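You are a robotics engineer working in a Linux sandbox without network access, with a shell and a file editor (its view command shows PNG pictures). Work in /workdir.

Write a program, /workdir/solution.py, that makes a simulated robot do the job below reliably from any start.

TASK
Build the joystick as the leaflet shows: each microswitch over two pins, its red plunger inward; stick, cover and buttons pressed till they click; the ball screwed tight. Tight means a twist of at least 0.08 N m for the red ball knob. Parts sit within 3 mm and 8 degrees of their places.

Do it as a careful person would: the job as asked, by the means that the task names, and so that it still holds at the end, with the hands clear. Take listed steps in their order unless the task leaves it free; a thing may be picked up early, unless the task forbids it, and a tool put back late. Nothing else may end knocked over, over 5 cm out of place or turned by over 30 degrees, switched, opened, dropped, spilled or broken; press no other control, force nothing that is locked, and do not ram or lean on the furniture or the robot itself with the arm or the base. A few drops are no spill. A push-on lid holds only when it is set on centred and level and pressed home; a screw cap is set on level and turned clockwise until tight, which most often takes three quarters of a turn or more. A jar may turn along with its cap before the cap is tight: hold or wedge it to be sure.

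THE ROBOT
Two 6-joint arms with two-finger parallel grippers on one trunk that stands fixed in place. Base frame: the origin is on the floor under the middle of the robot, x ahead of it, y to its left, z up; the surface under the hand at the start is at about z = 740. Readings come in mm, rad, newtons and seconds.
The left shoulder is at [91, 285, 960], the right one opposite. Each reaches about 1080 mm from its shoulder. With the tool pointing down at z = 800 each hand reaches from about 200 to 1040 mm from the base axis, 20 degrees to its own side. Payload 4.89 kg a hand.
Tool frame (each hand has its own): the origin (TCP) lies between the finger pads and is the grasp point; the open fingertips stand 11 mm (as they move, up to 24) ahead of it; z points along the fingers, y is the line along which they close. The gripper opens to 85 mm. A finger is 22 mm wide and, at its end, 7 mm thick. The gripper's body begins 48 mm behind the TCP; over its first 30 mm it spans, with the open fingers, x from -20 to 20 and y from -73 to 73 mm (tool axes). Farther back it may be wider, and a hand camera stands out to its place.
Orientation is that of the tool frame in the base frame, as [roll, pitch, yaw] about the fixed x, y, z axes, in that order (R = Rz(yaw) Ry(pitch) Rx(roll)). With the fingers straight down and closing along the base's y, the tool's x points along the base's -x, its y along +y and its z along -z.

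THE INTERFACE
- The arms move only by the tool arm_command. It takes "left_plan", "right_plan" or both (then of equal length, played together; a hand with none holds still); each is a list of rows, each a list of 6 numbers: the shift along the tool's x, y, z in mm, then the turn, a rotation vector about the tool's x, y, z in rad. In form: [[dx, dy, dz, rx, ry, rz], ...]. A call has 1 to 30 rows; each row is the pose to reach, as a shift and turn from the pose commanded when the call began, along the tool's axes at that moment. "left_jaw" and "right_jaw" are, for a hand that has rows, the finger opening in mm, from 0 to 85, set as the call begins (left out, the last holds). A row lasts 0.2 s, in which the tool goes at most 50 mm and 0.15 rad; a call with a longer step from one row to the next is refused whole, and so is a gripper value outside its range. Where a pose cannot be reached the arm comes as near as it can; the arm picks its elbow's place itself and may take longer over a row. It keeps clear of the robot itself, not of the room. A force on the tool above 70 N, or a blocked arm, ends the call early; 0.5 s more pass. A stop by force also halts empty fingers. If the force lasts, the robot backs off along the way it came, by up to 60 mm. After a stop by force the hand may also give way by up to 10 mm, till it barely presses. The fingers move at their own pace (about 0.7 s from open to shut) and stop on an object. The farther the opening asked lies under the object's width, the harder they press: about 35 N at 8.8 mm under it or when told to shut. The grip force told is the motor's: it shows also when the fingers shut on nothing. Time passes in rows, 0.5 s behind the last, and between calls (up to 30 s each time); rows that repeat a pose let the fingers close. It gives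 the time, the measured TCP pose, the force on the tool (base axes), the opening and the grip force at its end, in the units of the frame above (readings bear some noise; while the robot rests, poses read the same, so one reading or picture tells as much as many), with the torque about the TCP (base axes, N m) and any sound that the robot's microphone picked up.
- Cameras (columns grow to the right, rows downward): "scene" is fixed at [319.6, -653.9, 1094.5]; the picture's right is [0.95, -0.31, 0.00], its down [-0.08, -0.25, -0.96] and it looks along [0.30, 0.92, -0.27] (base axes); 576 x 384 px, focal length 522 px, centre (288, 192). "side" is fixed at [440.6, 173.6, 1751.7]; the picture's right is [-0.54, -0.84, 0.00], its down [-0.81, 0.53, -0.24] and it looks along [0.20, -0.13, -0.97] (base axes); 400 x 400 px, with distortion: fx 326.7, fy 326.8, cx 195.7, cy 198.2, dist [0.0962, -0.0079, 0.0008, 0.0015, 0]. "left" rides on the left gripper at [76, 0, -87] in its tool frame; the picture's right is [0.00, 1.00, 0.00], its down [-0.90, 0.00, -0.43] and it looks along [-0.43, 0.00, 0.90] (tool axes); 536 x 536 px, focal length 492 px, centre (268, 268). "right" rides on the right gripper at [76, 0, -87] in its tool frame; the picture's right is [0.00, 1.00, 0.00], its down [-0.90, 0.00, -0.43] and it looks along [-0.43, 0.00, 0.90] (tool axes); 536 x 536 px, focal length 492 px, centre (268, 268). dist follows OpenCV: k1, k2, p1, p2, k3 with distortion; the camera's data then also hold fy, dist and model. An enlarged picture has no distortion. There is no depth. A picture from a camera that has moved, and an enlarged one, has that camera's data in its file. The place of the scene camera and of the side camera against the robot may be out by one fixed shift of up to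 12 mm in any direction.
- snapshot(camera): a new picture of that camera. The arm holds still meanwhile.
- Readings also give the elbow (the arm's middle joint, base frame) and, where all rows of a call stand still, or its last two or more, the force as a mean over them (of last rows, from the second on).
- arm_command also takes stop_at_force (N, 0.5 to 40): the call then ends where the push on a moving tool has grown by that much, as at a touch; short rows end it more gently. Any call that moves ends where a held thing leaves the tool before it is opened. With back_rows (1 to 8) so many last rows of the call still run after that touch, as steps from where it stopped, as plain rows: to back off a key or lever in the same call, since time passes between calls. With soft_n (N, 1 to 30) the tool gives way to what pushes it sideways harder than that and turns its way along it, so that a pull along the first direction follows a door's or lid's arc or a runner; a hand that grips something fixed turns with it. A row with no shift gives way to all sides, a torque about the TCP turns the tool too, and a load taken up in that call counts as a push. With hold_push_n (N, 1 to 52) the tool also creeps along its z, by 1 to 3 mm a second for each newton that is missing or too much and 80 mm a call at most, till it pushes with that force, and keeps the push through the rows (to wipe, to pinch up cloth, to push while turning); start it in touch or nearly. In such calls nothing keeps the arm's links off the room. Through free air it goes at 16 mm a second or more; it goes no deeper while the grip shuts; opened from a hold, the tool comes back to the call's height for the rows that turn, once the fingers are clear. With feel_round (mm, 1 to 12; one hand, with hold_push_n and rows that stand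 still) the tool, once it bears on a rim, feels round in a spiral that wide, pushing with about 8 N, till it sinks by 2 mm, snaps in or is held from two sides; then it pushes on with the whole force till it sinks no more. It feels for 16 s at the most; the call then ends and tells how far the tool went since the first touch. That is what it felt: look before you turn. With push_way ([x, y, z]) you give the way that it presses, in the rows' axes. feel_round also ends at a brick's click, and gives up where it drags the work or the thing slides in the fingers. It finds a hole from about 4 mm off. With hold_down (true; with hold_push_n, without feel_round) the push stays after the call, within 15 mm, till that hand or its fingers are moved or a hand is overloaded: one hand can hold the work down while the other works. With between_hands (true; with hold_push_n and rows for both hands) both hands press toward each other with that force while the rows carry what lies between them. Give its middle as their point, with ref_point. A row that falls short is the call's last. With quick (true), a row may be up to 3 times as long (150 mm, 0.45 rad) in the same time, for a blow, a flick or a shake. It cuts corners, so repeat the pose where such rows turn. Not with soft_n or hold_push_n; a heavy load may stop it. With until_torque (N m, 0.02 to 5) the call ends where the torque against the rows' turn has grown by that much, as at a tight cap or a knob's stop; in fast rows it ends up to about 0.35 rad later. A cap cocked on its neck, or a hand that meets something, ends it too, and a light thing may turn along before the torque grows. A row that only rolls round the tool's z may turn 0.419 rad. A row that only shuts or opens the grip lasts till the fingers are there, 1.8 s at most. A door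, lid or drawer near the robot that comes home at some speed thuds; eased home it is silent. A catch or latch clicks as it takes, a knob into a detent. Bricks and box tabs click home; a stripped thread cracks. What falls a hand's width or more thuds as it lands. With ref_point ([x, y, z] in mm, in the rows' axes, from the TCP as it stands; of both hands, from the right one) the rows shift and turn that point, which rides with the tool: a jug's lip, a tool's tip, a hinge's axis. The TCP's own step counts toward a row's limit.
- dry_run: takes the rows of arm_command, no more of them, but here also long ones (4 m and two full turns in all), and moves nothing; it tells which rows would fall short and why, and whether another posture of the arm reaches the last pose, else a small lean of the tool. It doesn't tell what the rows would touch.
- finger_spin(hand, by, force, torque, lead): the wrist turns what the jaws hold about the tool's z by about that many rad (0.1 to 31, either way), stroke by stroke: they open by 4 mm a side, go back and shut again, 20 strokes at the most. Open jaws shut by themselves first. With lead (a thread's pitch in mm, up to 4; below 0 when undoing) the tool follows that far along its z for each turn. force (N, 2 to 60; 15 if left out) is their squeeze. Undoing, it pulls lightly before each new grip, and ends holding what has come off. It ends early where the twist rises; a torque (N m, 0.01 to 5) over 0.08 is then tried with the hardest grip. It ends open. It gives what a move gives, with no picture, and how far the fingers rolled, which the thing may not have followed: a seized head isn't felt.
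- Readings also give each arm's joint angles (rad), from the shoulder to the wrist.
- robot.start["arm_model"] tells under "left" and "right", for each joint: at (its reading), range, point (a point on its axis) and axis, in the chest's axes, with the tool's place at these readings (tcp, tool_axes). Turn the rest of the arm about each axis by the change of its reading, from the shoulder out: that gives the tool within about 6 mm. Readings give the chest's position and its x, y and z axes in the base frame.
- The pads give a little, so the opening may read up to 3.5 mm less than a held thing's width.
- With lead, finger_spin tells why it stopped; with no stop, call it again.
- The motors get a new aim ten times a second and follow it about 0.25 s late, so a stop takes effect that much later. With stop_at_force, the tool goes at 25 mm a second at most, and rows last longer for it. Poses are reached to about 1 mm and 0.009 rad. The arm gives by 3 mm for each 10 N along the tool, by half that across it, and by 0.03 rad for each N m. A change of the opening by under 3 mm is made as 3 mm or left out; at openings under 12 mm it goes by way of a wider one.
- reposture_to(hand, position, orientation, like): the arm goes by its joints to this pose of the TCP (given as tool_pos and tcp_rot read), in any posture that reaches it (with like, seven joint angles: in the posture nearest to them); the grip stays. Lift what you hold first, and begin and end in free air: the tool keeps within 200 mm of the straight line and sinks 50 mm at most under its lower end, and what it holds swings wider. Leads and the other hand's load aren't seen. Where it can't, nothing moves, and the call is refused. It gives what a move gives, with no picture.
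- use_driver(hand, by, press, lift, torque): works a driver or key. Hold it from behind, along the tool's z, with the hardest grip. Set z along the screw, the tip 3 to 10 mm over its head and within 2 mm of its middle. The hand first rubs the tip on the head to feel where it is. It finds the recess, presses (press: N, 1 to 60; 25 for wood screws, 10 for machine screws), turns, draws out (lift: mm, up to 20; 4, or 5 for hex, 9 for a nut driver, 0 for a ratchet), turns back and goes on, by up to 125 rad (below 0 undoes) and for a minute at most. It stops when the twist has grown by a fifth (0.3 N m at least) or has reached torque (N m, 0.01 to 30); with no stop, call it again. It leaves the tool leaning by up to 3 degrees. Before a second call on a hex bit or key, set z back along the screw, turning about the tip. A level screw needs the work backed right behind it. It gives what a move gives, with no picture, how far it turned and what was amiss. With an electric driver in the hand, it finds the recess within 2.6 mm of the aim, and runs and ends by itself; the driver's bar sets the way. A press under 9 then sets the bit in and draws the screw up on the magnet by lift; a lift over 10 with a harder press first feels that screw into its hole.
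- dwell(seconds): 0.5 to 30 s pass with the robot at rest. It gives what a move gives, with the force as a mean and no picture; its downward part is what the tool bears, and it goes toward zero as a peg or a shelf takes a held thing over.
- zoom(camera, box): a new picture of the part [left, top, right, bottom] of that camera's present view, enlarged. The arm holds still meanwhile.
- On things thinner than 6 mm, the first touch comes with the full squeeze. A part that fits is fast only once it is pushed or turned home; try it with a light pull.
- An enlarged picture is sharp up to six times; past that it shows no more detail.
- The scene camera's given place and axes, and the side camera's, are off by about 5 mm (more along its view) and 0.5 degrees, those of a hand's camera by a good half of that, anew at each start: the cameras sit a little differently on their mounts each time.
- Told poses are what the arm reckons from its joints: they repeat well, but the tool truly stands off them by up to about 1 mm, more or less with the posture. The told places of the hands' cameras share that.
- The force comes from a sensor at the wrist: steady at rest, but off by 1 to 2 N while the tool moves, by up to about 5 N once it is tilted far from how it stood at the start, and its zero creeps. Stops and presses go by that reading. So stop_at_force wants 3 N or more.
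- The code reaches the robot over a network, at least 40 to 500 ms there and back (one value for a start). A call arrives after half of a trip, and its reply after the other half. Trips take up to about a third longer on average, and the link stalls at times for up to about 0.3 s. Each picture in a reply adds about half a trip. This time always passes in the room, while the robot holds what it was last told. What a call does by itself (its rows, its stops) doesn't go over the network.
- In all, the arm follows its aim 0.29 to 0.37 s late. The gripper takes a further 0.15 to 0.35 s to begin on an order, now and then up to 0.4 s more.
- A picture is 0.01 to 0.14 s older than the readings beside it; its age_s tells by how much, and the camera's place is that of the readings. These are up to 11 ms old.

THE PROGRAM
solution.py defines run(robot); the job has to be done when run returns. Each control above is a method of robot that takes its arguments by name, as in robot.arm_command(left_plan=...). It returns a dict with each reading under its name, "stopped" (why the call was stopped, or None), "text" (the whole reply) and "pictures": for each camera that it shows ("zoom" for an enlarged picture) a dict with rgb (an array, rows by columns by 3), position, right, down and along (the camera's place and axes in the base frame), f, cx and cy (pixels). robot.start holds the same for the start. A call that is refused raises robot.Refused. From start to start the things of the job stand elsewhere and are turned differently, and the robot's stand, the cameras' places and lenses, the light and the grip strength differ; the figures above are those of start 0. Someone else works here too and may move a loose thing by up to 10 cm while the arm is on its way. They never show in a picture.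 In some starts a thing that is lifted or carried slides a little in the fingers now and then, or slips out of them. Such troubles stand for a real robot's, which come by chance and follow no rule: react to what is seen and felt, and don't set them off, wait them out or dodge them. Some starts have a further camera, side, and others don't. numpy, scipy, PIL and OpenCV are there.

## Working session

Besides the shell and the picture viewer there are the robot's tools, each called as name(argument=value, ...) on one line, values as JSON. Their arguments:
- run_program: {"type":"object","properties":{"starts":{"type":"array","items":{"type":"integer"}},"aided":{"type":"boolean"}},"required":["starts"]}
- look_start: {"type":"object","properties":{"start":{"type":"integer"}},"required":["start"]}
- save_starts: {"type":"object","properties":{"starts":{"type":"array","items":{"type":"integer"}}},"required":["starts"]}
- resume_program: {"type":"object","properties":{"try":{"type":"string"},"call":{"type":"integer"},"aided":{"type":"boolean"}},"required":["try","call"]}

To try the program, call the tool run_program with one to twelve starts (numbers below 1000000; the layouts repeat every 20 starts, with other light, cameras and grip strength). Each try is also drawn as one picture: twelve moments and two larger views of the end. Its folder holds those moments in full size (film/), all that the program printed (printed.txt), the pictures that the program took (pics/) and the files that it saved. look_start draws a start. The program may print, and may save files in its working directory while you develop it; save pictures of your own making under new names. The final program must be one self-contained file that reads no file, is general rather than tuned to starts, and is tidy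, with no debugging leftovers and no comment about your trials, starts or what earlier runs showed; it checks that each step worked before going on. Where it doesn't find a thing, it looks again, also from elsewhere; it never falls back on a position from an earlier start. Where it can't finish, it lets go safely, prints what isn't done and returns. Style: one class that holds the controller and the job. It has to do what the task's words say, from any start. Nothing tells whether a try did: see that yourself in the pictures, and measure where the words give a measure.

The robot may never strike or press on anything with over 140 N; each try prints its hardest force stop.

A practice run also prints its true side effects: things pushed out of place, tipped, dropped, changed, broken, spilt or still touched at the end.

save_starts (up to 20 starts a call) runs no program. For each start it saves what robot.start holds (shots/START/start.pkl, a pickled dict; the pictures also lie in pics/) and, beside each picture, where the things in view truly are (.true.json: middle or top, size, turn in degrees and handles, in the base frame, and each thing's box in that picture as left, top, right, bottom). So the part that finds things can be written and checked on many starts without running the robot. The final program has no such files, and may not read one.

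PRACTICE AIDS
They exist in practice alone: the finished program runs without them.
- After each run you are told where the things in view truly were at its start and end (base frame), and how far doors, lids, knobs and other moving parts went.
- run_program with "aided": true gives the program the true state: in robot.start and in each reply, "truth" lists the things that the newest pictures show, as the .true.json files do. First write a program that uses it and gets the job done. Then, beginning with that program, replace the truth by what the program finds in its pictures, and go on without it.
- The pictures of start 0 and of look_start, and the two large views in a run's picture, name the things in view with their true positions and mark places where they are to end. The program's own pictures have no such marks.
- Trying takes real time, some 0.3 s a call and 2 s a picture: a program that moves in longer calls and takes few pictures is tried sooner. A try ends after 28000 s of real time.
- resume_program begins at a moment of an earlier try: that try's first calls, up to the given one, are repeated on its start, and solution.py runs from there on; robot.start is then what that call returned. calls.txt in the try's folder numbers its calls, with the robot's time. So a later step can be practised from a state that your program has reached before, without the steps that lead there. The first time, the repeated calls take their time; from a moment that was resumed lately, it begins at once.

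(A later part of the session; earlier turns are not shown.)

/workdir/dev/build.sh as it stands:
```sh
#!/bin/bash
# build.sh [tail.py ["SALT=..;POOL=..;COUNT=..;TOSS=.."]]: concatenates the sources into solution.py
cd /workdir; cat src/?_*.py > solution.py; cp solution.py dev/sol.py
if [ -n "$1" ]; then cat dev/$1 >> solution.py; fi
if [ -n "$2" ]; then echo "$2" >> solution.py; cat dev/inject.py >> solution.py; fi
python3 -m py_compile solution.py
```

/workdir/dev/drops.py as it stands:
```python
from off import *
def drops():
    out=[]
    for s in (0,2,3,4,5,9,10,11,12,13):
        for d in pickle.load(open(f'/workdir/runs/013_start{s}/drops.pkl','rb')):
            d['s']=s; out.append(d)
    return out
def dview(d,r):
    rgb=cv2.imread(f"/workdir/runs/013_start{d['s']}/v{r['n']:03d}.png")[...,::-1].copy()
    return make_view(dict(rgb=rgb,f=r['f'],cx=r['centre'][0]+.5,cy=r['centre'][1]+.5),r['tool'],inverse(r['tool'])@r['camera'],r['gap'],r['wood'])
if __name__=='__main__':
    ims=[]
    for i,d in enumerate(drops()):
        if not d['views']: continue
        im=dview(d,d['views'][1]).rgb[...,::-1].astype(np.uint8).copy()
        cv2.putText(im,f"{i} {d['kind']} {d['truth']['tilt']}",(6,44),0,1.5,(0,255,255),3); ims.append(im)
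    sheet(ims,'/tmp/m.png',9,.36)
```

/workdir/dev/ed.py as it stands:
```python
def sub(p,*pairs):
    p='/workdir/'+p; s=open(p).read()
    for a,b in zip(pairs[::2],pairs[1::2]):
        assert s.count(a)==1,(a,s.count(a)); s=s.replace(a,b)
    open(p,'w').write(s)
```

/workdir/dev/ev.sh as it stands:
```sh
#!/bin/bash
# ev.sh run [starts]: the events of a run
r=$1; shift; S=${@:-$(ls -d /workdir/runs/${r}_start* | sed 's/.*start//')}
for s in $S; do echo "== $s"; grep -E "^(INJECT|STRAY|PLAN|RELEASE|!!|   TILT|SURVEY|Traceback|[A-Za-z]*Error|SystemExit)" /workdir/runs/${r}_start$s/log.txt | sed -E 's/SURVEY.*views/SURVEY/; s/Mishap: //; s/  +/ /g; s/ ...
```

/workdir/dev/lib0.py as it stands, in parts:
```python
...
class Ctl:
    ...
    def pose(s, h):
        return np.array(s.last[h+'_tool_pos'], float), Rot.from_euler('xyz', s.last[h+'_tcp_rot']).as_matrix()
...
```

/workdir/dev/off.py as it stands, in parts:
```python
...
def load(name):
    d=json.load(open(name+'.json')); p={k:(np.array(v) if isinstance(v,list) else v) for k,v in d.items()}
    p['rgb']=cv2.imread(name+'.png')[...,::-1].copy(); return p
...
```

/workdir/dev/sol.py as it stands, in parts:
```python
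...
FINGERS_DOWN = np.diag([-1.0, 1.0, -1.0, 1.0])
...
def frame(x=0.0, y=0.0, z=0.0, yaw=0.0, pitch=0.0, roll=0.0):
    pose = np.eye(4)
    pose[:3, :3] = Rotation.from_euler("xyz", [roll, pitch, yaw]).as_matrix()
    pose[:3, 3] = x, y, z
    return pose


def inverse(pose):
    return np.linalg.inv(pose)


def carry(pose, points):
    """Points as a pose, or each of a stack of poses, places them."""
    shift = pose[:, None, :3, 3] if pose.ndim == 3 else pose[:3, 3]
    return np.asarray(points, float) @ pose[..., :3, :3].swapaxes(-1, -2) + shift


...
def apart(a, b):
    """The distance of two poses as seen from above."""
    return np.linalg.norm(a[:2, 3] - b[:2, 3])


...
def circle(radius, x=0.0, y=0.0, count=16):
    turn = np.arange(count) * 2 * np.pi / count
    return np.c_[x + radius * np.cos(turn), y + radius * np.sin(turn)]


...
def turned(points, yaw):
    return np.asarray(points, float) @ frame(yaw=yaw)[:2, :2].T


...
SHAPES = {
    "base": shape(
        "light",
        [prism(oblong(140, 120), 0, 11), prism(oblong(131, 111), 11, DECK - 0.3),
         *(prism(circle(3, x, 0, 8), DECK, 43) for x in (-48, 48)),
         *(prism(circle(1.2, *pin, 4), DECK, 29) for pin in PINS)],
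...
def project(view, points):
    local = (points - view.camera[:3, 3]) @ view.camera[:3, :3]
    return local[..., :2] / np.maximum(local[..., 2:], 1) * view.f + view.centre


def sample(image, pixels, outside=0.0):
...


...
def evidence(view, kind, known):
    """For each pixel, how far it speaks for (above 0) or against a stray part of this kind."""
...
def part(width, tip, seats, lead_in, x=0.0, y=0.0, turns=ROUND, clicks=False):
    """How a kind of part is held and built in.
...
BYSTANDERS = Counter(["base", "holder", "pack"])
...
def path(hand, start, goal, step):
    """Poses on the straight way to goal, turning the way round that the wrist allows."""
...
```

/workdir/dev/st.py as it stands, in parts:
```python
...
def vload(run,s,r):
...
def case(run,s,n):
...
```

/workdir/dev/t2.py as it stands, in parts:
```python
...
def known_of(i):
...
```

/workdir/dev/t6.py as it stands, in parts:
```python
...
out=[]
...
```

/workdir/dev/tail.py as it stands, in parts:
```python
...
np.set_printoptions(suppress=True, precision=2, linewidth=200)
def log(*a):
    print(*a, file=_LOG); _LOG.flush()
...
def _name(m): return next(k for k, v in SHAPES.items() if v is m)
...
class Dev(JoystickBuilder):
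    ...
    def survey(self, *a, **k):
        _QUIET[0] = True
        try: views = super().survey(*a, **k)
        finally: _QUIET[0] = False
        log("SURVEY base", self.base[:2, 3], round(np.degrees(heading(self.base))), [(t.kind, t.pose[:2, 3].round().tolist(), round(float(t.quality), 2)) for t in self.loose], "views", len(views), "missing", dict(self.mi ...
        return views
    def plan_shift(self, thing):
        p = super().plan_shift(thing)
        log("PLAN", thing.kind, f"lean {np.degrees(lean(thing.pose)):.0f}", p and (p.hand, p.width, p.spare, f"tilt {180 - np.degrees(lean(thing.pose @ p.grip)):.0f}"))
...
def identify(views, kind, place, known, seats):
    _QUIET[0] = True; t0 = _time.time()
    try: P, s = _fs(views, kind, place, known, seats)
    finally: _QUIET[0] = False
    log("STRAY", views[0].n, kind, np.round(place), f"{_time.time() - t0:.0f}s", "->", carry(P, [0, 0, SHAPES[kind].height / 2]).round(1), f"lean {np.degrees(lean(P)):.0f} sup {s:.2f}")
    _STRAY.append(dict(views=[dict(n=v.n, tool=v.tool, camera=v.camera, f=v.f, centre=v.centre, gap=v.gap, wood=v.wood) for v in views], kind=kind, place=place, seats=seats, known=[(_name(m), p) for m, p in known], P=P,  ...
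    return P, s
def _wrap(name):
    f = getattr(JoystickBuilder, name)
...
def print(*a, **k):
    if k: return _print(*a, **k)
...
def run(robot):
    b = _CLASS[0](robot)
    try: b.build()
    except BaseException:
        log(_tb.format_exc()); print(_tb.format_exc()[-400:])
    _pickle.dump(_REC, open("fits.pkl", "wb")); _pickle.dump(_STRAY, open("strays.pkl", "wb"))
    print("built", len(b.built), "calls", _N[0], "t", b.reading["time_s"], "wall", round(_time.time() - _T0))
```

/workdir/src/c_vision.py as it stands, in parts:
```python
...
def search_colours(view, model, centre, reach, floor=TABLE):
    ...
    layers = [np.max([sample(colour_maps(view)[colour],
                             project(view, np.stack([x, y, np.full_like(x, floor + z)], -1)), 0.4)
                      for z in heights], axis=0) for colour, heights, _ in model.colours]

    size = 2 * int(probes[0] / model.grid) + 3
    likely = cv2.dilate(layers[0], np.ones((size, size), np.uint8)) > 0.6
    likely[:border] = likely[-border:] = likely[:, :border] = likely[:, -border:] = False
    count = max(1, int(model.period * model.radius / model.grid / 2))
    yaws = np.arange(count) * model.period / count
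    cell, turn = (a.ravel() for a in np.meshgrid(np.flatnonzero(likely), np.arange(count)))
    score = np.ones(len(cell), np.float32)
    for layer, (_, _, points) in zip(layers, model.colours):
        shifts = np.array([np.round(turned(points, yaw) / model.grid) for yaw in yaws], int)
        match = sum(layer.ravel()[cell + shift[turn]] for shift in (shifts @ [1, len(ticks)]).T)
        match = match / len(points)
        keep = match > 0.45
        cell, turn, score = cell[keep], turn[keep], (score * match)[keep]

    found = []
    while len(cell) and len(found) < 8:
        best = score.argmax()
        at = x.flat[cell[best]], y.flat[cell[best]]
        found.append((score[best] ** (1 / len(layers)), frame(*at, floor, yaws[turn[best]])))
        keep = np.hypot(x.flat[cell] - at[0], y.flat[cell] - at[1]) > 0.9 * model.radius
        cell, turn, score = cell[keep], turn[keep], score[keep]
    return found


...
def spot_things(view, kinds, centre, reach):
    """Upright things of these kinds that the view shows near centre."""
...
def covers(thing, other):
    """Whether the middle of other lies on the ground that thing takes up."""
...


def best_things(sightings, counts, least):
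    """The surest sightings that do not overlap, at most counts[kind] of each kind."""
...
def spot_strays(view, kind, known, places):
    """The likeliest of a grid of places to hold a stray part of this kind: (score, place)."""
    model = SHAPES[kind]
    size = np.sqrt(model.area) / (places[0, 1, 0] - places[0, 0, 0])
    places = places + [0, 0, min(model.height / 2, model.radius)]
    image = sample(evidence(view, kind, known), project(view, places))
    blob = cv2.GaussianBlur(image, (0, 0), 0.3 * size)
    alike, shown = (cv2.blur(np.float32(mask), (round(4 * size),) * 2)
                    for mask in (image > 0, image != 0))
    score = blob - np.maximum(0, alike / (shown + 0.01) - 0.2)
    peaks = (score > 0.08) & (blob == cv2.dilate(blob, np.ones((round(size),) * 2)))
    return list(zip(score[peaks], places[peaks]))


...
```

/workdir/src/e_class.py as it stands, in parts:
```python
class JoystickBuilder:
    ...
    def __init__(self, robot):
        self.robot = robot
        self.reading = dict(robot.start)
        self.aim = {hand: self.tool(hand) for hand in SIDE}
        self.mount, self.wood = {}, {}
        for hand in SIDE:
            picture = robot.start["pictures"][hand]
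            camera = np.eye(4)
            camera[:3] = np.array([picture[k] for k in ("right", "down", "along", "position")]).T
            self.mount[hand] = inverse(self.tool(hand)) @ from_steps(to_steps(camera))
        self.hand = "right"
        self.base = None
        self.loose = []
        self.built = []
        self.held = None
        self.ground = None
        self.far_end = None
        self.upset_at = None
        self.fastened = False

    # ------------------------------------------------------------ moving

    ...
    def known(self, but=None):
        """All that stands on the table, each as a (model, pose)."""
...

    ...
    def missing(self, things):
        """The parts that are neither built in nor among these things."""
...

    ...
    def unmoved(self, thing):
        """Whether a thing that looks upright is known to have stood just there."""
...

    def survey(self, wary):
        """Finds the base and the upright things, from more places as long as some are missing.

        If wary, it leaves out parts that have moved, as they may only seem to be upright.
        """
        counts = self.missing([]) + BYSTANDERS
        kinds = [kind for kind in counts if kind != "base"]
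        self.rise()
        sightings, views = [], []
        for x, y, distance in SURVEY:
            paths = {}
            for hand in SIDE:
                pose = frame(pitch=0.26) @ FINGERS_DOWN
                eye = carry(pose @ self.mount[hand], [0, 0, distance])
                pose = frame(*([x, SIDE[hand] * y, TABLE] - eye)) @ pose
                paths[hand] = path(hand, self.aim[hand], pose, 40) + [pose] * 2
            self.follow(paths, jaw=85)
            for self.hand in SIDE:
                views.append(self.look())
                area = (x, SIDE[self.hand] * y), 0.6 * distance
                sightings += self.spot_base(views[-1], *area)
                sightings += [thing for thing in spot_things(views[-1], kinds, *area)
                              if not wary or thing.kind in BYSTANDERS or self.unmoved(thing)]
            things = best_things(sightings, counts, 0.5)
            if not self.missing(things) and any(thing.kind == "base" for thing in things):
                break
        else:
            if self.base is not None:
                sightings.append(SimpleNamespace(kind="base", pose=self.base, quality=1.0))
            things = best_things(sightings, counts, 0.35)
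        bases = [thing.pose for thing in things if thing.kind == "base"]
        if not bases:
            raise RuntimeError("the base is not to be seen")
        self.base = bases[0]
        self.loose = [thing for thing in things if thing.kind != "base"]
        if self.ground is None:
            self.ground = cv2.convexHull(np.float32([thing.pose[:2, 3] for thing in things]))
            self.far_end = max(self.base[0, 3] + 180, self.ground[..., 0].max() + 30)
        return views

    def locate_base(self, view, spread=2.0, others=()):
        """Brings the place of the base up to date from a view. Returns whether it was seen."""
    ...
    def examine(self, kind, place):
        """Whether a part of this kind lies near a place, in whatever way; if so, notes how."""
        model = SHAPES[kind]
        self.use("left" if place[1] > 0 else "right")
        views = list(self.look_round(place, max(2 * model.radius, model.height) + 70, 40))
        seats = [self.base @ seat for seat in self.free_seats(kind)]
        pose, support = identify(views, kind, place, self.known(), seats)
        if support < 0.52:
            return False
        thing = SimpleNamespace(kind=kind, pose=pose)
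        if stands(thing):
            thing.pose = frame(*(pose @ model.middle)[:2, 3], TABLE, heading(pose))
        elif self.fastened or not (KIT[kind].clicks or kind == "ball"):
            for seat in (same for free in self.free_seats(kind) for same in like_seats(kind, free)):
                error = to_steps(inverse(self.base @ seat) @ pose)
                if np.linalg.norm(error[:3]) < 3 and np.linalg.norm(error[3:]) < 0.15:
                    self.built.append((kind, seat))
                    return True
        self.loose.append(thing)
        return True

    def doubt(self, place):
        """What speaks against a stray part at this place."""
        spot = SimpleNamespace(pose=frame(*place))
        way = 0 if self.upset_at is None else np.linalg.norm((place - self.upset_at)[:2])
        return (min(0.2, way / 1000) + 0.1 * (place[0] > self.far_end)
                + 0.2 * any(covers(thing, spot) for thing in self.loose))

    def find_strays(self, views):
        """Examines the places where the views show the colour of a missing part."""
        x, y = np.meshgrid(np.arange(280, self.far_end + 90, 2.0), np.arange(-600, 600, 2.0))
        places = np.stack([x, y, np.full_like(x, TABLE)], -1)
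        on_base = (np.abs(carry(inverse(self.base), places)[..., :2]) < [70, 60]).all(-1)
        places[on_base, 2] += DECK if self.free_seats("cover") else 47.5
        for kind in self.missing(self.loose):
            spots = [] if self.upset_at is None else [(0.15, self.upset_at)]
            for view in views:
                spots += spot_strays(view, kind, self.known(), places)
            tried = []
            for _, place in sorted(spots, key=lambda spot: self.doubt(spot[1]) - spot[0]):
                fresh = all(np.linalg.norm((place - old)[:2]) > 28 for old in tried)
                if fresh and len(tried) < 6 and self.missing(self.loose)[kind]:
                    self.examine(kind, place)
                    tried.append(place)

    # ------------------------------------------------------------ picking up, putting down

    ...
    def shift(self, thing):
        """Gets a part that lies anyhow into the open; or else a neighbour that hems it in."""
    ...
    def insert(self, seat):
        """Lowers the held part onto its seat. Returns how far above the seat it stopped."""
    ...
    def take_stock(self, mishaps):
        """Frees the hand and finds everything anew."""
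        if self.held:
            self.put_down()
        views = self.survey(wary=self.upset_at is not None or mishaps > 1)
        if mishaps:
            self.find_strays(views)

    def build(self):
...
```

View /tmp/m.png

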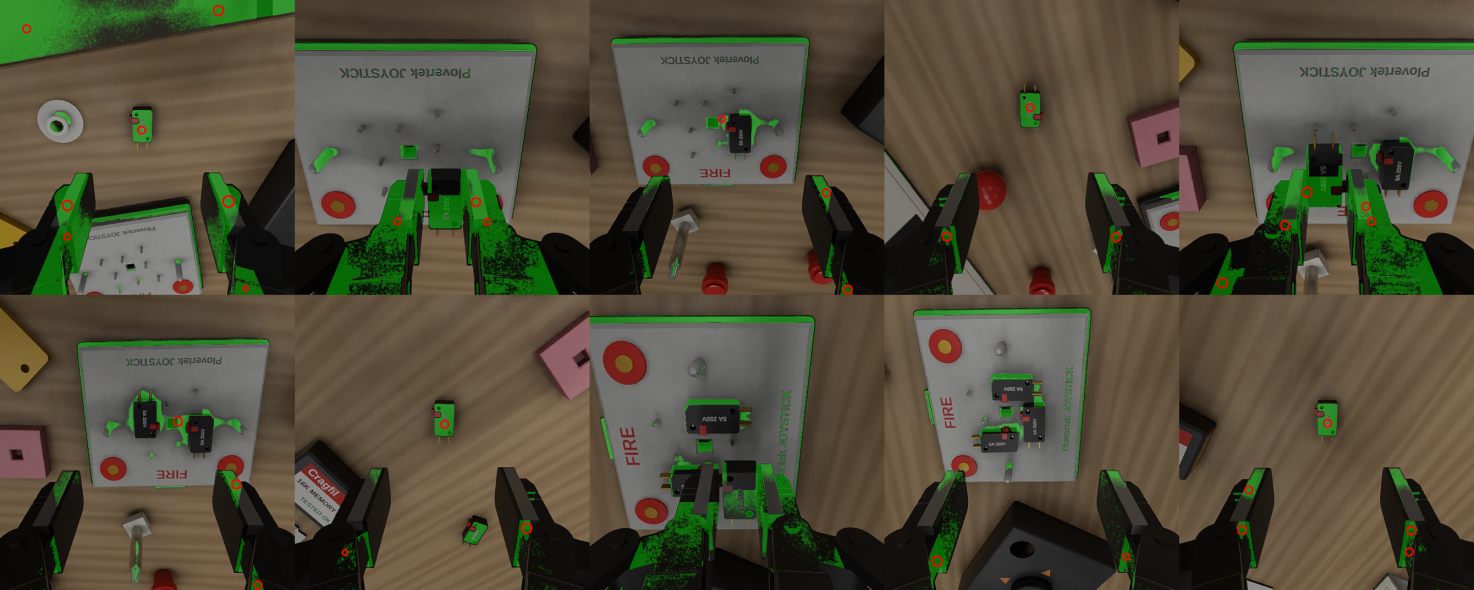

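```bash
cd /workdir; dev/build.sh; cd dev; OMP_NUM_THREADS=1 python3 t6.py; cd ..; python3 - <<'E'
import sys; sys.path.insert(0,'dev')
from ed import sub
sub('src/c_vision.py','''    model = SHAPES[kind]
    size = np.sqrt(model.area) / (places[0, 1, 0] - places[0, 0, 0])
''','''    model, spacing = SHAPES[kind], places[0, 1, 0] - places[0, 0, 0]
    size = np.sqrt(model.area) / spacing
''','''    alike, shown = (cv2.blur(np.float32(mask), (round(4 * size),) * 2)
                    for mask in (image > 0, image != 0))
    score = blob - np.maximum(0, alike / (shown + 0.01) - 0.2)
    peaks = (score > 0.08) & (blob == cv2.dilate(blob, np.ones((round(size),) * 2)))
''','''    # Where the colour goes on beyond the part's size, it belongs to something larger.
    ring = circle(1.6 * max(model.radius, model.height / 2) / spacing + 0.3 * size).round()
    score = blob - np.max([np.roll(blob, shift, (0, 1)) for shift in ring.astype(int)], 0).clip(0)
    peaks = (score > 0.06) & (blob == cv2.dilate(blob, np.ones((round(size),) * 2)))
''')
sub('src/c_vision.py','''    yaws = np.arange(count) * model.period / count
    cell, turn = (a.ravel() for a in np.meshgrid(np.flatnonzero(likely), np.arange(count)))
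    score = np.ones(len(cell), np.float32)
    for layer, (_, _, points) in zip(layers, model.colours):
        shifts = np.array([np.round(turned(points, yaw) / model.grid) for yaw in yaws], int)
        match = sum(layer.ravel()[cell + shift[turn]] for shift in (shifts @ [1, len(ticks)]).T)
        match = match / len(points)
        keep = match > 0.45
        cell, turn, score = cell[keep], turn[keep], (score * match)[keep]

    found = []
    while len(cell) and len(found) < 8:
        best = score.argmax()
        at = x.flat[cell[best]], y.flat[cell[best]]
        found.append((score[best] ** (1 / len(layers)), frame(*at, floor, yaws[turn[best]])))
        keep = np.hypot(x.flat[cell] - at[0], y.flat[cell] - at[1]) > 0.9 * model.radius
        cell, turn, score = cell[keep], turn[keep], score[keep]
    return found
''','''    scores, yaws, cells = np.zeros(x.size), np.zeros(x.size), np.flatnonzero(likely)
    for yaw in np.arange(count) * model.period / count:
        cell, score = cells, 1.0
        for layer, (_, _, points) in zip(layers, model.colours):
            shifts = np.round(turned(points, yaw) / model.grid).astype(int) @ [1, len(ticks)]
            match = sum(layer.ravel()[cell + shift] for shift in shifts) / len(points)
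            cell, score = cell[match > 0.45], (score * match)[match > 0.45]
        better = score > scores[cell]
        scores[cell[better]], yaws[cell[better]] = score[better], yaw

    found = []
    while scores.any() and len(found) < 8:
        best = scores.argmax()
        at = x.flat[best], y.flat[best]
        found.append((scores[best] ** (1 / len(layers)), frame(*at, floor, yaws[best])))
        scores[np.hypot(x - at[0], y - at[1]).ravel() <= 0.9 * model.radius] = 0
    return found
''')
sub('src/e_class.py','''        """Finds the base and the upright things, from more places as long as some are missing.

        If wary, it leaves out parts that have moved, as they may only seem to be upright.
        """
''','''        """Finds the base and the upright things, from more places as long as some are missing.

        If wary, it leaves out parts that have moved, as they may only seem to be upright.
        Returns the views, and all sightings.
        """
''','''                sightings += [thing for thing in spot_things(views[-1], kinds, *area)
                              if not wary or thing.kind in BYSTANDERS or self.unmoved(thing)]
            things = best_things(sightings, counts, 0.5)
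''','''                sightings += spot_things(views[-1], kinds, *area)
                views[-1].slopes.clear()
            trusted = [thing for thing in sightings
                       if not wary or thing.kind in BYSTANDERS or self.unmoved(thing)]
            things = best_things(trusted, counts, 0.5)
''','''                sightings.append(SimpleNamespace(kind="base", pose=self.base, quality=1.0))
            things = best_things(sightings, counts, 0.35)
''','''                trusted.append(SimpleNamespace(kind="base", pose=self.base, quality=1.0))
            things = best_things(trusted, counts, 0.35)
''','''        return views

    def locate_base''','''        return views, sightings

    def locate_base''','''    def find_strays(self, views):
        """Examines the places where the views show the colour of a missing part."""
''','''    def find_strays(self, views, sightings):
        """Examines the places where a survey showed a missing part, or just its colour."""
''','''            for view in views:
                spots += spot_strays(view, kind, self.known(), places)
''','''            spots += [(0.5 * thing.quality, (thing.pose @ SHAPES[kind].middle)[:3, 3])
                      for thing in sightings
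                      if thing.kind == kind and not any(covers(t, thing) for t in self.loose)]
            for view in views:
                spots += spot_strays(view, kind, self.known(), places)
''','''        views = self.survey(wary=self.upset_at is not None or mishaps > 1)
        if mishaps:
            self.find_strays(views)
''','''        views, sightings = self.survey(wary=self.upset_at is not None or mishaps > 1)
        if mishaps:
            self.find_strays(views, sightings)
''')
sub('dev/tail.py','''        try: views = super().survey(*a, **k)''','''        try: views, seen = super().survey(*a, **k)''','''dict(self.missing(self.loose)))
        return views
''','''dict(self.missing(self.loose)))
        _SURVEYS.append(dict(views=[_vrec(v) for v in views], known=[(_name(m), p) for m, p in self.known()], missing=list(self.missing(self.loose)), far_end=self.far_end, upset_at=self.upset_at)); _pickle.dump(_SURVEYS, open("surveys.pkl", "wb"))
        return views, seen
''','''def log(*a):''','''_SURVEYS = []
def _vrec(v): return dict(n=v.n, tool=v.tool, camera=v.camera, f=v.f, centre=v.centre, gap=v.gap, wood=v.wood)
def log(*a):''','''"wall", round(_time.time() - _T0))''','''"wall", round(_time.time() - _T0), "MB", __import__("resource").getrusage(0).ru_maxrss // 1024)''',
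'''    return P, s
''','''    _pickle.dump(_STRAY, open("strays.pkl", "wb"))
    return P, s
''')
E
dev/build.sh; cd dev; OMP_NUM_THREADS=1 python3 t6.py; OMP_NUM_THREADS=1 python3 - <<'E'
from st import *
import resource
rss=lambda:resource.getrusage(0).ru_maxrss//1024
d,_,K=case('015',14,114); base=K[0][1]
x,y=np.meshgrid(np.arange(280,base[0,3]+270,2.),np.arange(-600,600,2.)); pl=np.stack([x,y,np.full_like(x,740)],-1)
on=(np.abs(carry(inverse(base),pl)[...,:2])<[70,60]).all(-1); pl[on,2]+=21
v0=d['views'][0]; mount=inverse(v0['tool'])@v0['camera']; S=pickle.load(open('../shots/14/start.pkl','rb'))['pictures']['right']
for n,p in ((99,[571.0, -199.9, 1151.0]),(102,[443.4, -130.1, 1032.8]),(105,[713.3, -130.1, 1032.8]),(108,[454.1, -329.3, 1032.6])):
    tool=frame(*p)@frame(pitch=.26)@FINGERS_DOWN
    v=vload('015',14,dict(n=n,f=S['f'],centre=np.array([267.5,267.5]),tool=tool,camera=tool@mount,gap=85,wood=v0['wood']))
    print([(round(float(a),2),*p[:2].astype(int).tolist()) for a,p in sorted(spot_strays(v,'switch',K,pl),key=lambda s:-s[0])[:6]])
    t0=time.time(); T=spot_things(v,list(SHAPES),(620,-200),312); print('   ',[(t.kind,*t.pose[:2,3].round().tolist(),round(float(t.quality),2)) for t in T if t.kind in('switch','cover','base')],round(time.time()-t0,1),rss())
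E
```

```text
0but r0/1 s0.27 e5 | 1but r0/1 s0.29 e2 | 2was r0/3 s0.33 e13 f0.31 | 3bal r0/1 s0.35 e2 | 4swi r0/11 s0.29 e7 f0.24 | 5swi r0/5 s0.41 e7 f0.24 | 6sti r0/10 s0.39 e23 f0.37 | 7pla r0/2 s0.26 e23 f0.25 | 8cov r0/1 s0.33 e5 | 9but r0/1 s0.25 e1 | 10but r0/1 s0.30 e1 | 11was r1/5 s0.28 e8 f0.42 | 12bal r0/1 s0.36 e1 | 13was unseen f0.44 | 14sti r1/58 s0.26 e14 f0.41 | 15pla r0/2 s0.25 e28 f0.24 | 16cov r1/2 s0.25 e17 f0.26 | 17was r2/6 s0.27 e6 f0.42 | 19but r0/1 s0.42 e9 | 20but r0/1 s0.36 e5 | 21was r3/7 s0.28 e6 f0.44 | 22bal r0/1 s0.37 e2 | 23but r0/1 s0.27 e1 | 24but r0/1 s0.16 e1 | 25was r2/7 s0.21 e6 f0.43 | 26bal unseen | 27but unseen f0.15 | 28but unseen f0.14 | 29was r2/3 s0.17 e9 f0.32 | 30bal r0/1 s0.33 e0 | 31but unseen | 32but unseen | 33was r1/9 s0.34 e7 f0.44 | 34bal r0/1 s0.32 e1 | 35sti unseen f0.35 | 36pla r0/2 s0.27 e21 f0.25 | 37cov r1/2 s0.23 e6 f0.27 | 38but MISS n0 | 39but r0/1 s0.28 e3 | 40was r4/6 s0.26 e7 f0.44 | 42swi r0/6 s0.25 e4 f0.23 | 43sti MISS n8 f0.37 | 44pla r0/2 s0.26 e28 f0.26 | 45cov unseen | 46but r0/1 s0.30 e1 | 47but r0/1 s0.34 e1 | 48was r1/2 s0.32 e4 f0.33
0but r0/1 s0.27 e5 | 1but r0/1 s0.29 e2 | 2was r0/5 s0.33 e13 f0.21 | 3bal r0/1 s0.35 e2 | 4swi r0/1 s0.29 e7 | 5swi r0/2 s0.39 e7 f0.23 | 6sti r0/7 s0.34 e23 f0.21 | 7pla r0/2 s0.26 e23 f0.25 | 8cov r0/1 s0.41 e5 | 9but r0/1 s0.25 e1 | 10but r0/1 s0.30 e1 | 11was r1/4 s0.28 e8 f0.29 | 12bal r0/1 s0.36 e1 | 13was unseen f0.42 | 14sti r1/8 s0.25 e14 f0.52 | 15pla r0/2 s0.25 e28 f0.24 | 16cov r0/2 s0.31 e17 f0.26 | 17was r2/4 s0.27 e6 f0.35 | 19but r0/2 s0.32 e9 f0.07 | 20but r0/2 s0.35 e5 f0.07 | 21was r1/5 s0.28 e6 f0.33 | 22bal r0/1 s0.37 e2 | 23but r0/1 s0.27 e1 | 24but r0/1 s0.16 e1 | 25was MISS n14 f0.44 | 26bal unseen | 27but unseen f0.15 | 28but unseen f0.14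 | 29was MISS n2 f0.28 | 30bal r0/1 s0.33 e0 | 31but unseen | 32but unseen | 33was r1/6 s0.19 e7 f0.44 | 34bal r0/1 s0.32 e1 | 35sti unseen f0.17 | 36pla r0/2 s0.27 e21 f0.25 | 37cov r0/2 s0.25 e6 f0.16 | 38but MISS n0 | 39but r0/1 s0.28 e3 | 40was r1/5 s0.26 e7 f0.38 | 42swi r0/2 s0.25 e4 f0.10 | 43sti MISS n10 f0.20 | 44pla r0/2 s0.26 e28 f0.26 | 45cov unseen | 46but r0/1 s0.30 e1 | 47but r0/1 s0.34 e1 | 48was r0/3 s0.32 e4 f0.10
[(0.19, 850, 16), (0.16, 850, -148), (0.15, 368, -446), (0.13, 598, -176), (0.11, 366, 42)]
    [('base', 582.0, -86.0, 0.61), ('base', 843.0, -227.0, 0.1), ('switch', 595.0, -178.0, 0.84), ('switch', 547.0, -434.0, 0.38), ('switch', 618.0, -439.0, 0.25), ('switch', 573.0, -436.0, 0.34), ('switch', 593.0, -438.0, 0.23), ('switch', 541.0, -432.0, 0.25)] 4.5 208
[(0.09, 598, -176)]
    [('base', 582.0, -85.0, 0.64), ('switch', 595.0, -177.0, 0.95), ('cover', 358.0, -233.0, 0.03)] 2.4 212
[(0.15, 850, -152), (0.14, 850, 12), (0.1, 596, -178)]
    [('base', 582.0, -87.0, 0.67), ('base', 834.0, -234.0, 0.1), ('base', 787.0, -25.0, 0.06), ('switch', 595.0, -179.0, 0.86), ('switch', 637.0, -141.0, 0.3)] 3.6 212
[]
    [('switch', 543.0, -430.0, 0.25), ('switch', 621.0, -436.0, 0.3), ('switch', 559.0, -425.0, 0.25), ('switch', 573.0, -432.0, 0.34), ('switch', 587.0, -433.0, 0.29), ('switch', 608.0, -434.0, 0.23), ('cover', 371.0, -494.0, 0.04)] 2.4 212
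```

```bash
cd /workdir/dev; cat > t7.py <<'E'
from t2 import *
def variant(view, kind, known, places):
    model, spacing = SHAPES[kind], 2.
    size = np.sqrt(model.area) / spacing
    places = places + [0, 0, min(model.height / 2, model.radius)]
    image = sample(evidence(view, kind, known), project(view, places)); out={}
    for sg in (.2,.3):
        blob = cv2.GaussianBlur(image, (0, 0), sg * size)
        ring = circle(1.6 * max(model.radius, model.height / 2) / spacing + 0.3 * size).round()
        R=np.sort([np.roll(blob, shift, (0, 1)) for shift in ring.astype(int)],0); pk=blob == cv2.dilate(blob, np.ones((round(size),) * 2))
        for q in (-1,-3,-5):
            for lo in (0,-.15):
                score=blob-R[q].clip(lo)+lo/2; p=pk&(score>.06)&(blob>-.05); out[sg,q,lo]=sorted(zip(score[p],places[p]),key=lambda s:-s[0])
    return out
res={}
for i,d in enumerate(D):
    v=dview(d,d['wide']); K=known_of(i); k=d['kind']; c=np.array(d['truth']['centre'],float)
    if c[2]<735: continue
    u=project(v,c)
    if not((abs(u-268)<258).all() and v.hidden[int(u[1]),int(u[0])]==0): continue
    x,y=np.meshgrid(np.arange(300,d['base'][0,3]+270,2.),np.arange(-600,600,2.)); pl=np.stack([x,y,np.full_like(x,740)],-1)
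    on=(np.abs(carry(inverse(d['base']),pl)[...,:2])<[70,60]).all(-1); pl[on,2]+=48 if any(b[0]=='cover' for b in d['built']) else 21
    for key,S in variant(v,k,K,pl).items():
        e=[np.linalg.norm((p-c)[:2]) for s,p in S]; r=next((j for j,a in enumerate(e) if a<(35 if k in('stick','plate','cover') else 25)),None)
        res.setdefault(key,[]).append((i,r,len(S)))
for key,R in res.items(): print(key,'miss',[i for i,r,n in R if r is None],'ranks',sum(r or 0 for i,r,n in R),'max',max(r or 0 for i,r,n in R),'n',sum(n for i,r,n in R))
E
OMP_NUM_THREADS=1 python3 t7.py; OMP_NUM_THREADS=1 python3 t6.py 25 29 38 43 >/dev/null
```

```text
(0.2, -1, 0) miss [38, 43] ranks 75 max 70 n 215
(0.2, -1, -0.15) miss [38, 43] ranks 73 max 70 n 180
(0.2, -3, 0) miss [38, 43] ranks 98 max 72 n 574
(0.2, -3, -0.15) miss [38, 43] ranks 82 max 72 n 929
(0.2, -5, 0) miss [38] ranks 257 max 87 n 1232
(0.2, -5, -0.15) miss [38] ranks 151 max 87 n 4691
(0.3, -1, 0) miss [25, 29, 38, 43] ranks 7 max 2 n 109
(0.3, -1, -0.15) miss [25, 29, 38, 43] ranks 2 max 1 n 74
(0.3, -3, 0) miss [38] ranks 51 max 11 n 311
(0.3, -3, -0.15) miss [38, 43] ranks 22 max 8 n 215
(0.3, -5, 0) miss [38] ranks 153 max 87 n 434
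(0.3, -5, -0.15) miss [38] ranks 126 max 87 n 778
```

View /tmp/m.png

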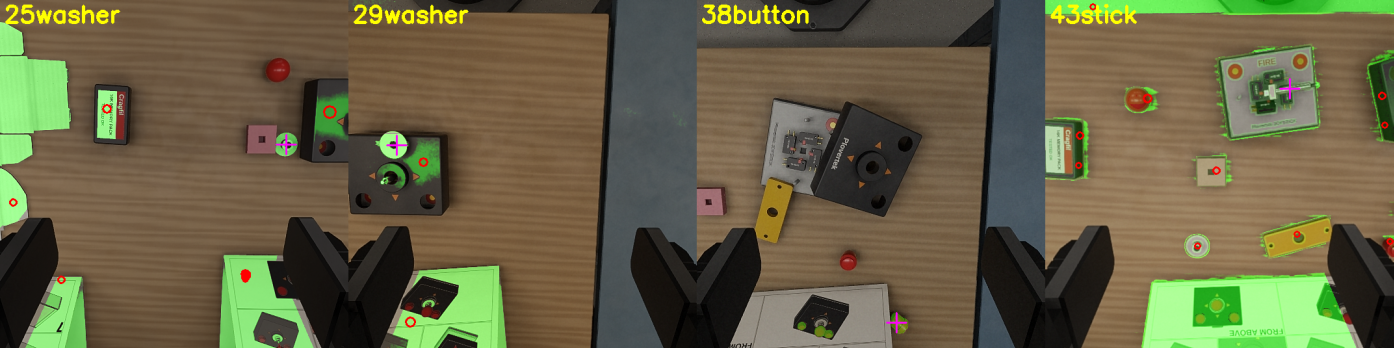

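```bash
cd /workdir; python3 - <<'E'
import sys; sys.path.insert(0,'dev')
from ed import sub
sub('src/c_vision.py','''    score = blob - np.max([np.roll(blob, shift, (0, 1)) for shift in ring.astype(int)], 0).clip(0)
    peaks = (score > 0.06) & (blob == cv2.dilate(blob, np.ones((round(size),) * 2)))
''','''    beyond = np.sort([np.roll(blob, shift, (0, 1)) for shift in ring.astype(int)], 0)[-3:].mean(0)
    score = blob - beyond.clip(-0.15) - 0.07
    peaks = (score > 0.05) & (blob == cv2.dilate(blob, np.ones((round(size),) * 2)))
''')
sub('src/e_class.py','''        return (min(0.2, way / 1000) + 0.1 * (place[0] > self.far_end)
                + 0.2 * any(covers(thing, spot) for thing in self.loose))
''','''        return (min(0.2, way / 1000) + 0.1 * (place[0] > self.far_end)
                + 0.2 * any(covers(thing, spot) for thing in self.loose)
                + 0.12 * sum(apart(spot.pose, old) < 28 for old in self.searched))
''','''            tried = []
            for _, place in sorted(spots, key=lambda spot: self.doubt(spot[1]) - spot[0]):
                fresh = all(np.linalg.norm((place - old)[:2]) > 28 for old in tried)
                if fresh and len(tried) < 6 and self.missing(self.loose)[kind]:
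                    self.examine(kind, place)
                    tried.append(place)
''','''            tried = []
            for _, place in sorted(spots, key=lambda spot: self.doubt(spot[1]) - spot[0]):
                fresh = all(apart(frame(*place), old) > 28 for old in tried)
                if fresh and len(tried) < 4 and self.missing(self.loose)[kind]:
                    tried.append(frame(*place))
                    if not self.examine(kind, place):
                        self.searched.append(tried[-1])
''','''        self.upset_at = None
        self.fastened = False
''','''        self.upset_at = None
        self.searched = []
        self.fastened = False
''','''                self.upset_at = None
                return
''','''                self.upset_at, self.searched = None, []
                return
''')
E
dev/build.sh; cd dev;  OMP_NUM_THREADS=1 python3 t6.py; cd ..; N=70 dev/ev.sh 015 8 | cut -c1-100 | grep -v TILT
```

```text
0but r0/2 s0.35 e5 f0.08 | 1but r0/2 s0.37 e2 f0.08 | 2was r0/5 s0.41 e13 f0.21 | 3bal r0/2 s0.43 e2 f0.06 | 4swi r0/3 s0.32 e7 f0.13 | 5swi r0/6 s0.35 e7 f0.17 | 6sti r0/9 s0.32 e23 f0.20 | 7pla r0/2 s0.34 e23 f0.33 | 8cov r0/1 s0.34 e5 | 9but r0/1 s0.33 e1 | 10but r0/1 s0.38 e1 | 11was r0/4 s0.36 e8 f0.31 | 12bal r0/2 s0.44 e1 f0.07 | 13was unseen f0.35 | 14sti r2/18 s0.21 e14 f0.49 | 15pla r0/2 s0.33 e28 f0.32 | 16cov r0/2 s0.39 e17 f0.26 | 17was r1/4 s0.35 e6 f0.41 | 19but r0/1 s0.34 e9 | 20but r0/1 s0.28 e5 | 21was r0/5 s0.36 e6 f0.33 | 22bal r0/1 s0.45 e2 | 23but r0/1 s0.35 e1 | 24but r0/1 s0.24 e1 | 25was r6/14 s0.13 e6 f0.38 | 26bal unseen f0.07 | 27but unseen f0.08 | 28but unseen f0.07 | 29was MISS n2 f0.34 | 30bal r0/2 s0.41 e0 f0.07 | 31but unseen f0.06 | 32but unseen f0.06 | 33was r1/7 s0.22 e7 f0.43 | 34bal r0/1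 s0.40 e1 | 35sti unseen f0.22 | 36pla r0/2 s0.35 e21 f0.21 | 37cov r0/2 s0.27 e6 f0.15 | 38but MISS n0 | 39but r0/1 s0.36 e3 | 40was r1/5 s0.34 e7 f0.36 | 42swi r0/3 s0.21 e4 f0.11 | 43sti MISS n7 f0.28 | 44pla r0/2 s0.34 e28 f0.34 | 45cov unseen | 46but r0/1 s0.38 e1 | 47but r0/1 s0.42 e1 | 48was r0/2 s0.40 e4 f0.13
== 8
SURVEY 2 missing {}
INJECT toss switch
!! the switch slipped out.
SURVEY 10 missing {switch: 1}
STRAY 69 switch [ 486 -244 760] 32s -> [ 535.7 -278.2 794.4] lean 92 sup 0.09
STRAY 75 switch [ 366 -158 745] 61s -> [ 350.4 -139.4 775.7] lean 63 sup 0.39
STRAY 82 switch [280 24 745] 34s -> [261.4 46.4 780.9] lean 89 sup 0.26
STRAY 89 switch [ 280 -146 745] 20s -> [ 230.4 -124.8 759.3] lean 155 sup 0.19
STRAY 95 switch [ 366 -114 745] 36s -> [ 350.7 -110 776.4] lean 65 sup 0.42
STRAY 102 switch [830 54 745] 24s -> [808.4 40.6 777.7] lean 122 sup 0.24
!! no switch is to be seen.
SURVEY 2 missing {}
INJECT toss stick
!! the stick slipped out.
SURVEY 10 missing {stick: 1}
STRAY 204 stick [480 -68 754] 9s -> [483.5 -89.2 747.9] lean 97 sup 0.76
PLAN stick lean 97 (right, 20, 12, tilt 27)
!! the stick slipped out.
SURVEY 10 missing {stick: 1}
STRAY 233 stick [ 454 -110 754] 6s -> [ 432.3 -109.8 747.8] lean 96 sup 0.88
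PLAN stick lean 96 (right, 20, 12, tilt 26)
RELEASE stick lean 0 tool 70 [ 477 -123 762]
STRAY 251 stick [ 480 -102 781] 9s -> [ 479.4 -101.8 778.1] lean 0 sup 0.97
!! the plate slipped out.
SURVEY 10 missing {plate: 1}
STRAY 307 plate [646 220 744] 5s -> [666.7 237.5 743.6] lean 0 sup 1.00
!! the button slipped out.
SURVEY 10 missing {button: 1}
STRAY 401 button [648 121 760] 29s -> [691.8 79.8 824.6] lean 97 sup 0.00
STRAY 407 button [816 308 754] 5s -> [815 308.5 755 ] lean 180 sup 0.75
PLAN button lean 180 (left, 22.8, 12, tilt 15)
!! the button slipped out.
SURVEY 10 missing {button: 1}
STRAY 436 button [690 300 754] 5s -> [691.5 299.4 754.9] lean 180 sup 0.78
PLAN button lean 180 (left, 22.8, 12, tilt 15)
RELEASE button lean 95 tool 70 [625 316 761]
STRAY 454 button [637 293 755] 5s -> [633.4 300.1 753 ] lean 82 sup 0.73
PLAN button lean 82 (left, 27.6, 12, tilt 17)
RELEASE button lean 1 tool 64 [632 259 768]
STRAY 472 button [636 246 758] 5s -> [636.8 246.6 753.5] lean 0 sup 0.93
INJECT slip ball 5 6
!! the ball slipped out.
SURVEY 10 missing {ball: 1}
STRAY 549 ball [660 56 805] 64s -> [656.4 58.2 805.6] lean 125 sup 0.45
STRAY 555 ball [690 46 758] 61s -> [656.2 58.6 806.5] lean 138 sup 0.65
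PLAN ball lean 138 (left, 34, 12, tilt 14)
RELEASE ball lean 66 tool 64 [632 246 764]
STRAY 574 ball [637 233 758] 6s -> [632.1 234.6 755.8] lean 80 sup 0.93
PLAN ball lean 80 (left, 34, 12, tilt 15)
RELEASE ball lean 1 tool 64 [608 293 765]
STRAY 595 ball [613 281 758] 8s -> [612.9 281.6 757.1] lean 0 sup 0.94
!! built 11 calls 625 t 1794.1 wall 1886
```

```bash
cd /workdir; dev/build.sh; cd dev; DROP=1 OMP_NUM_THREADS=1 timeout 300 python3 mock.py 0 5 7 | grep -vE "take|slipped"; cd ..; dev/build.sh tail.py "SALT=0;POOL=range(11);COUNT=3;TOSS=0.3"
```

```text
0 11 399 8.7
5 11 429 11.0
7 11 416 13.2
```

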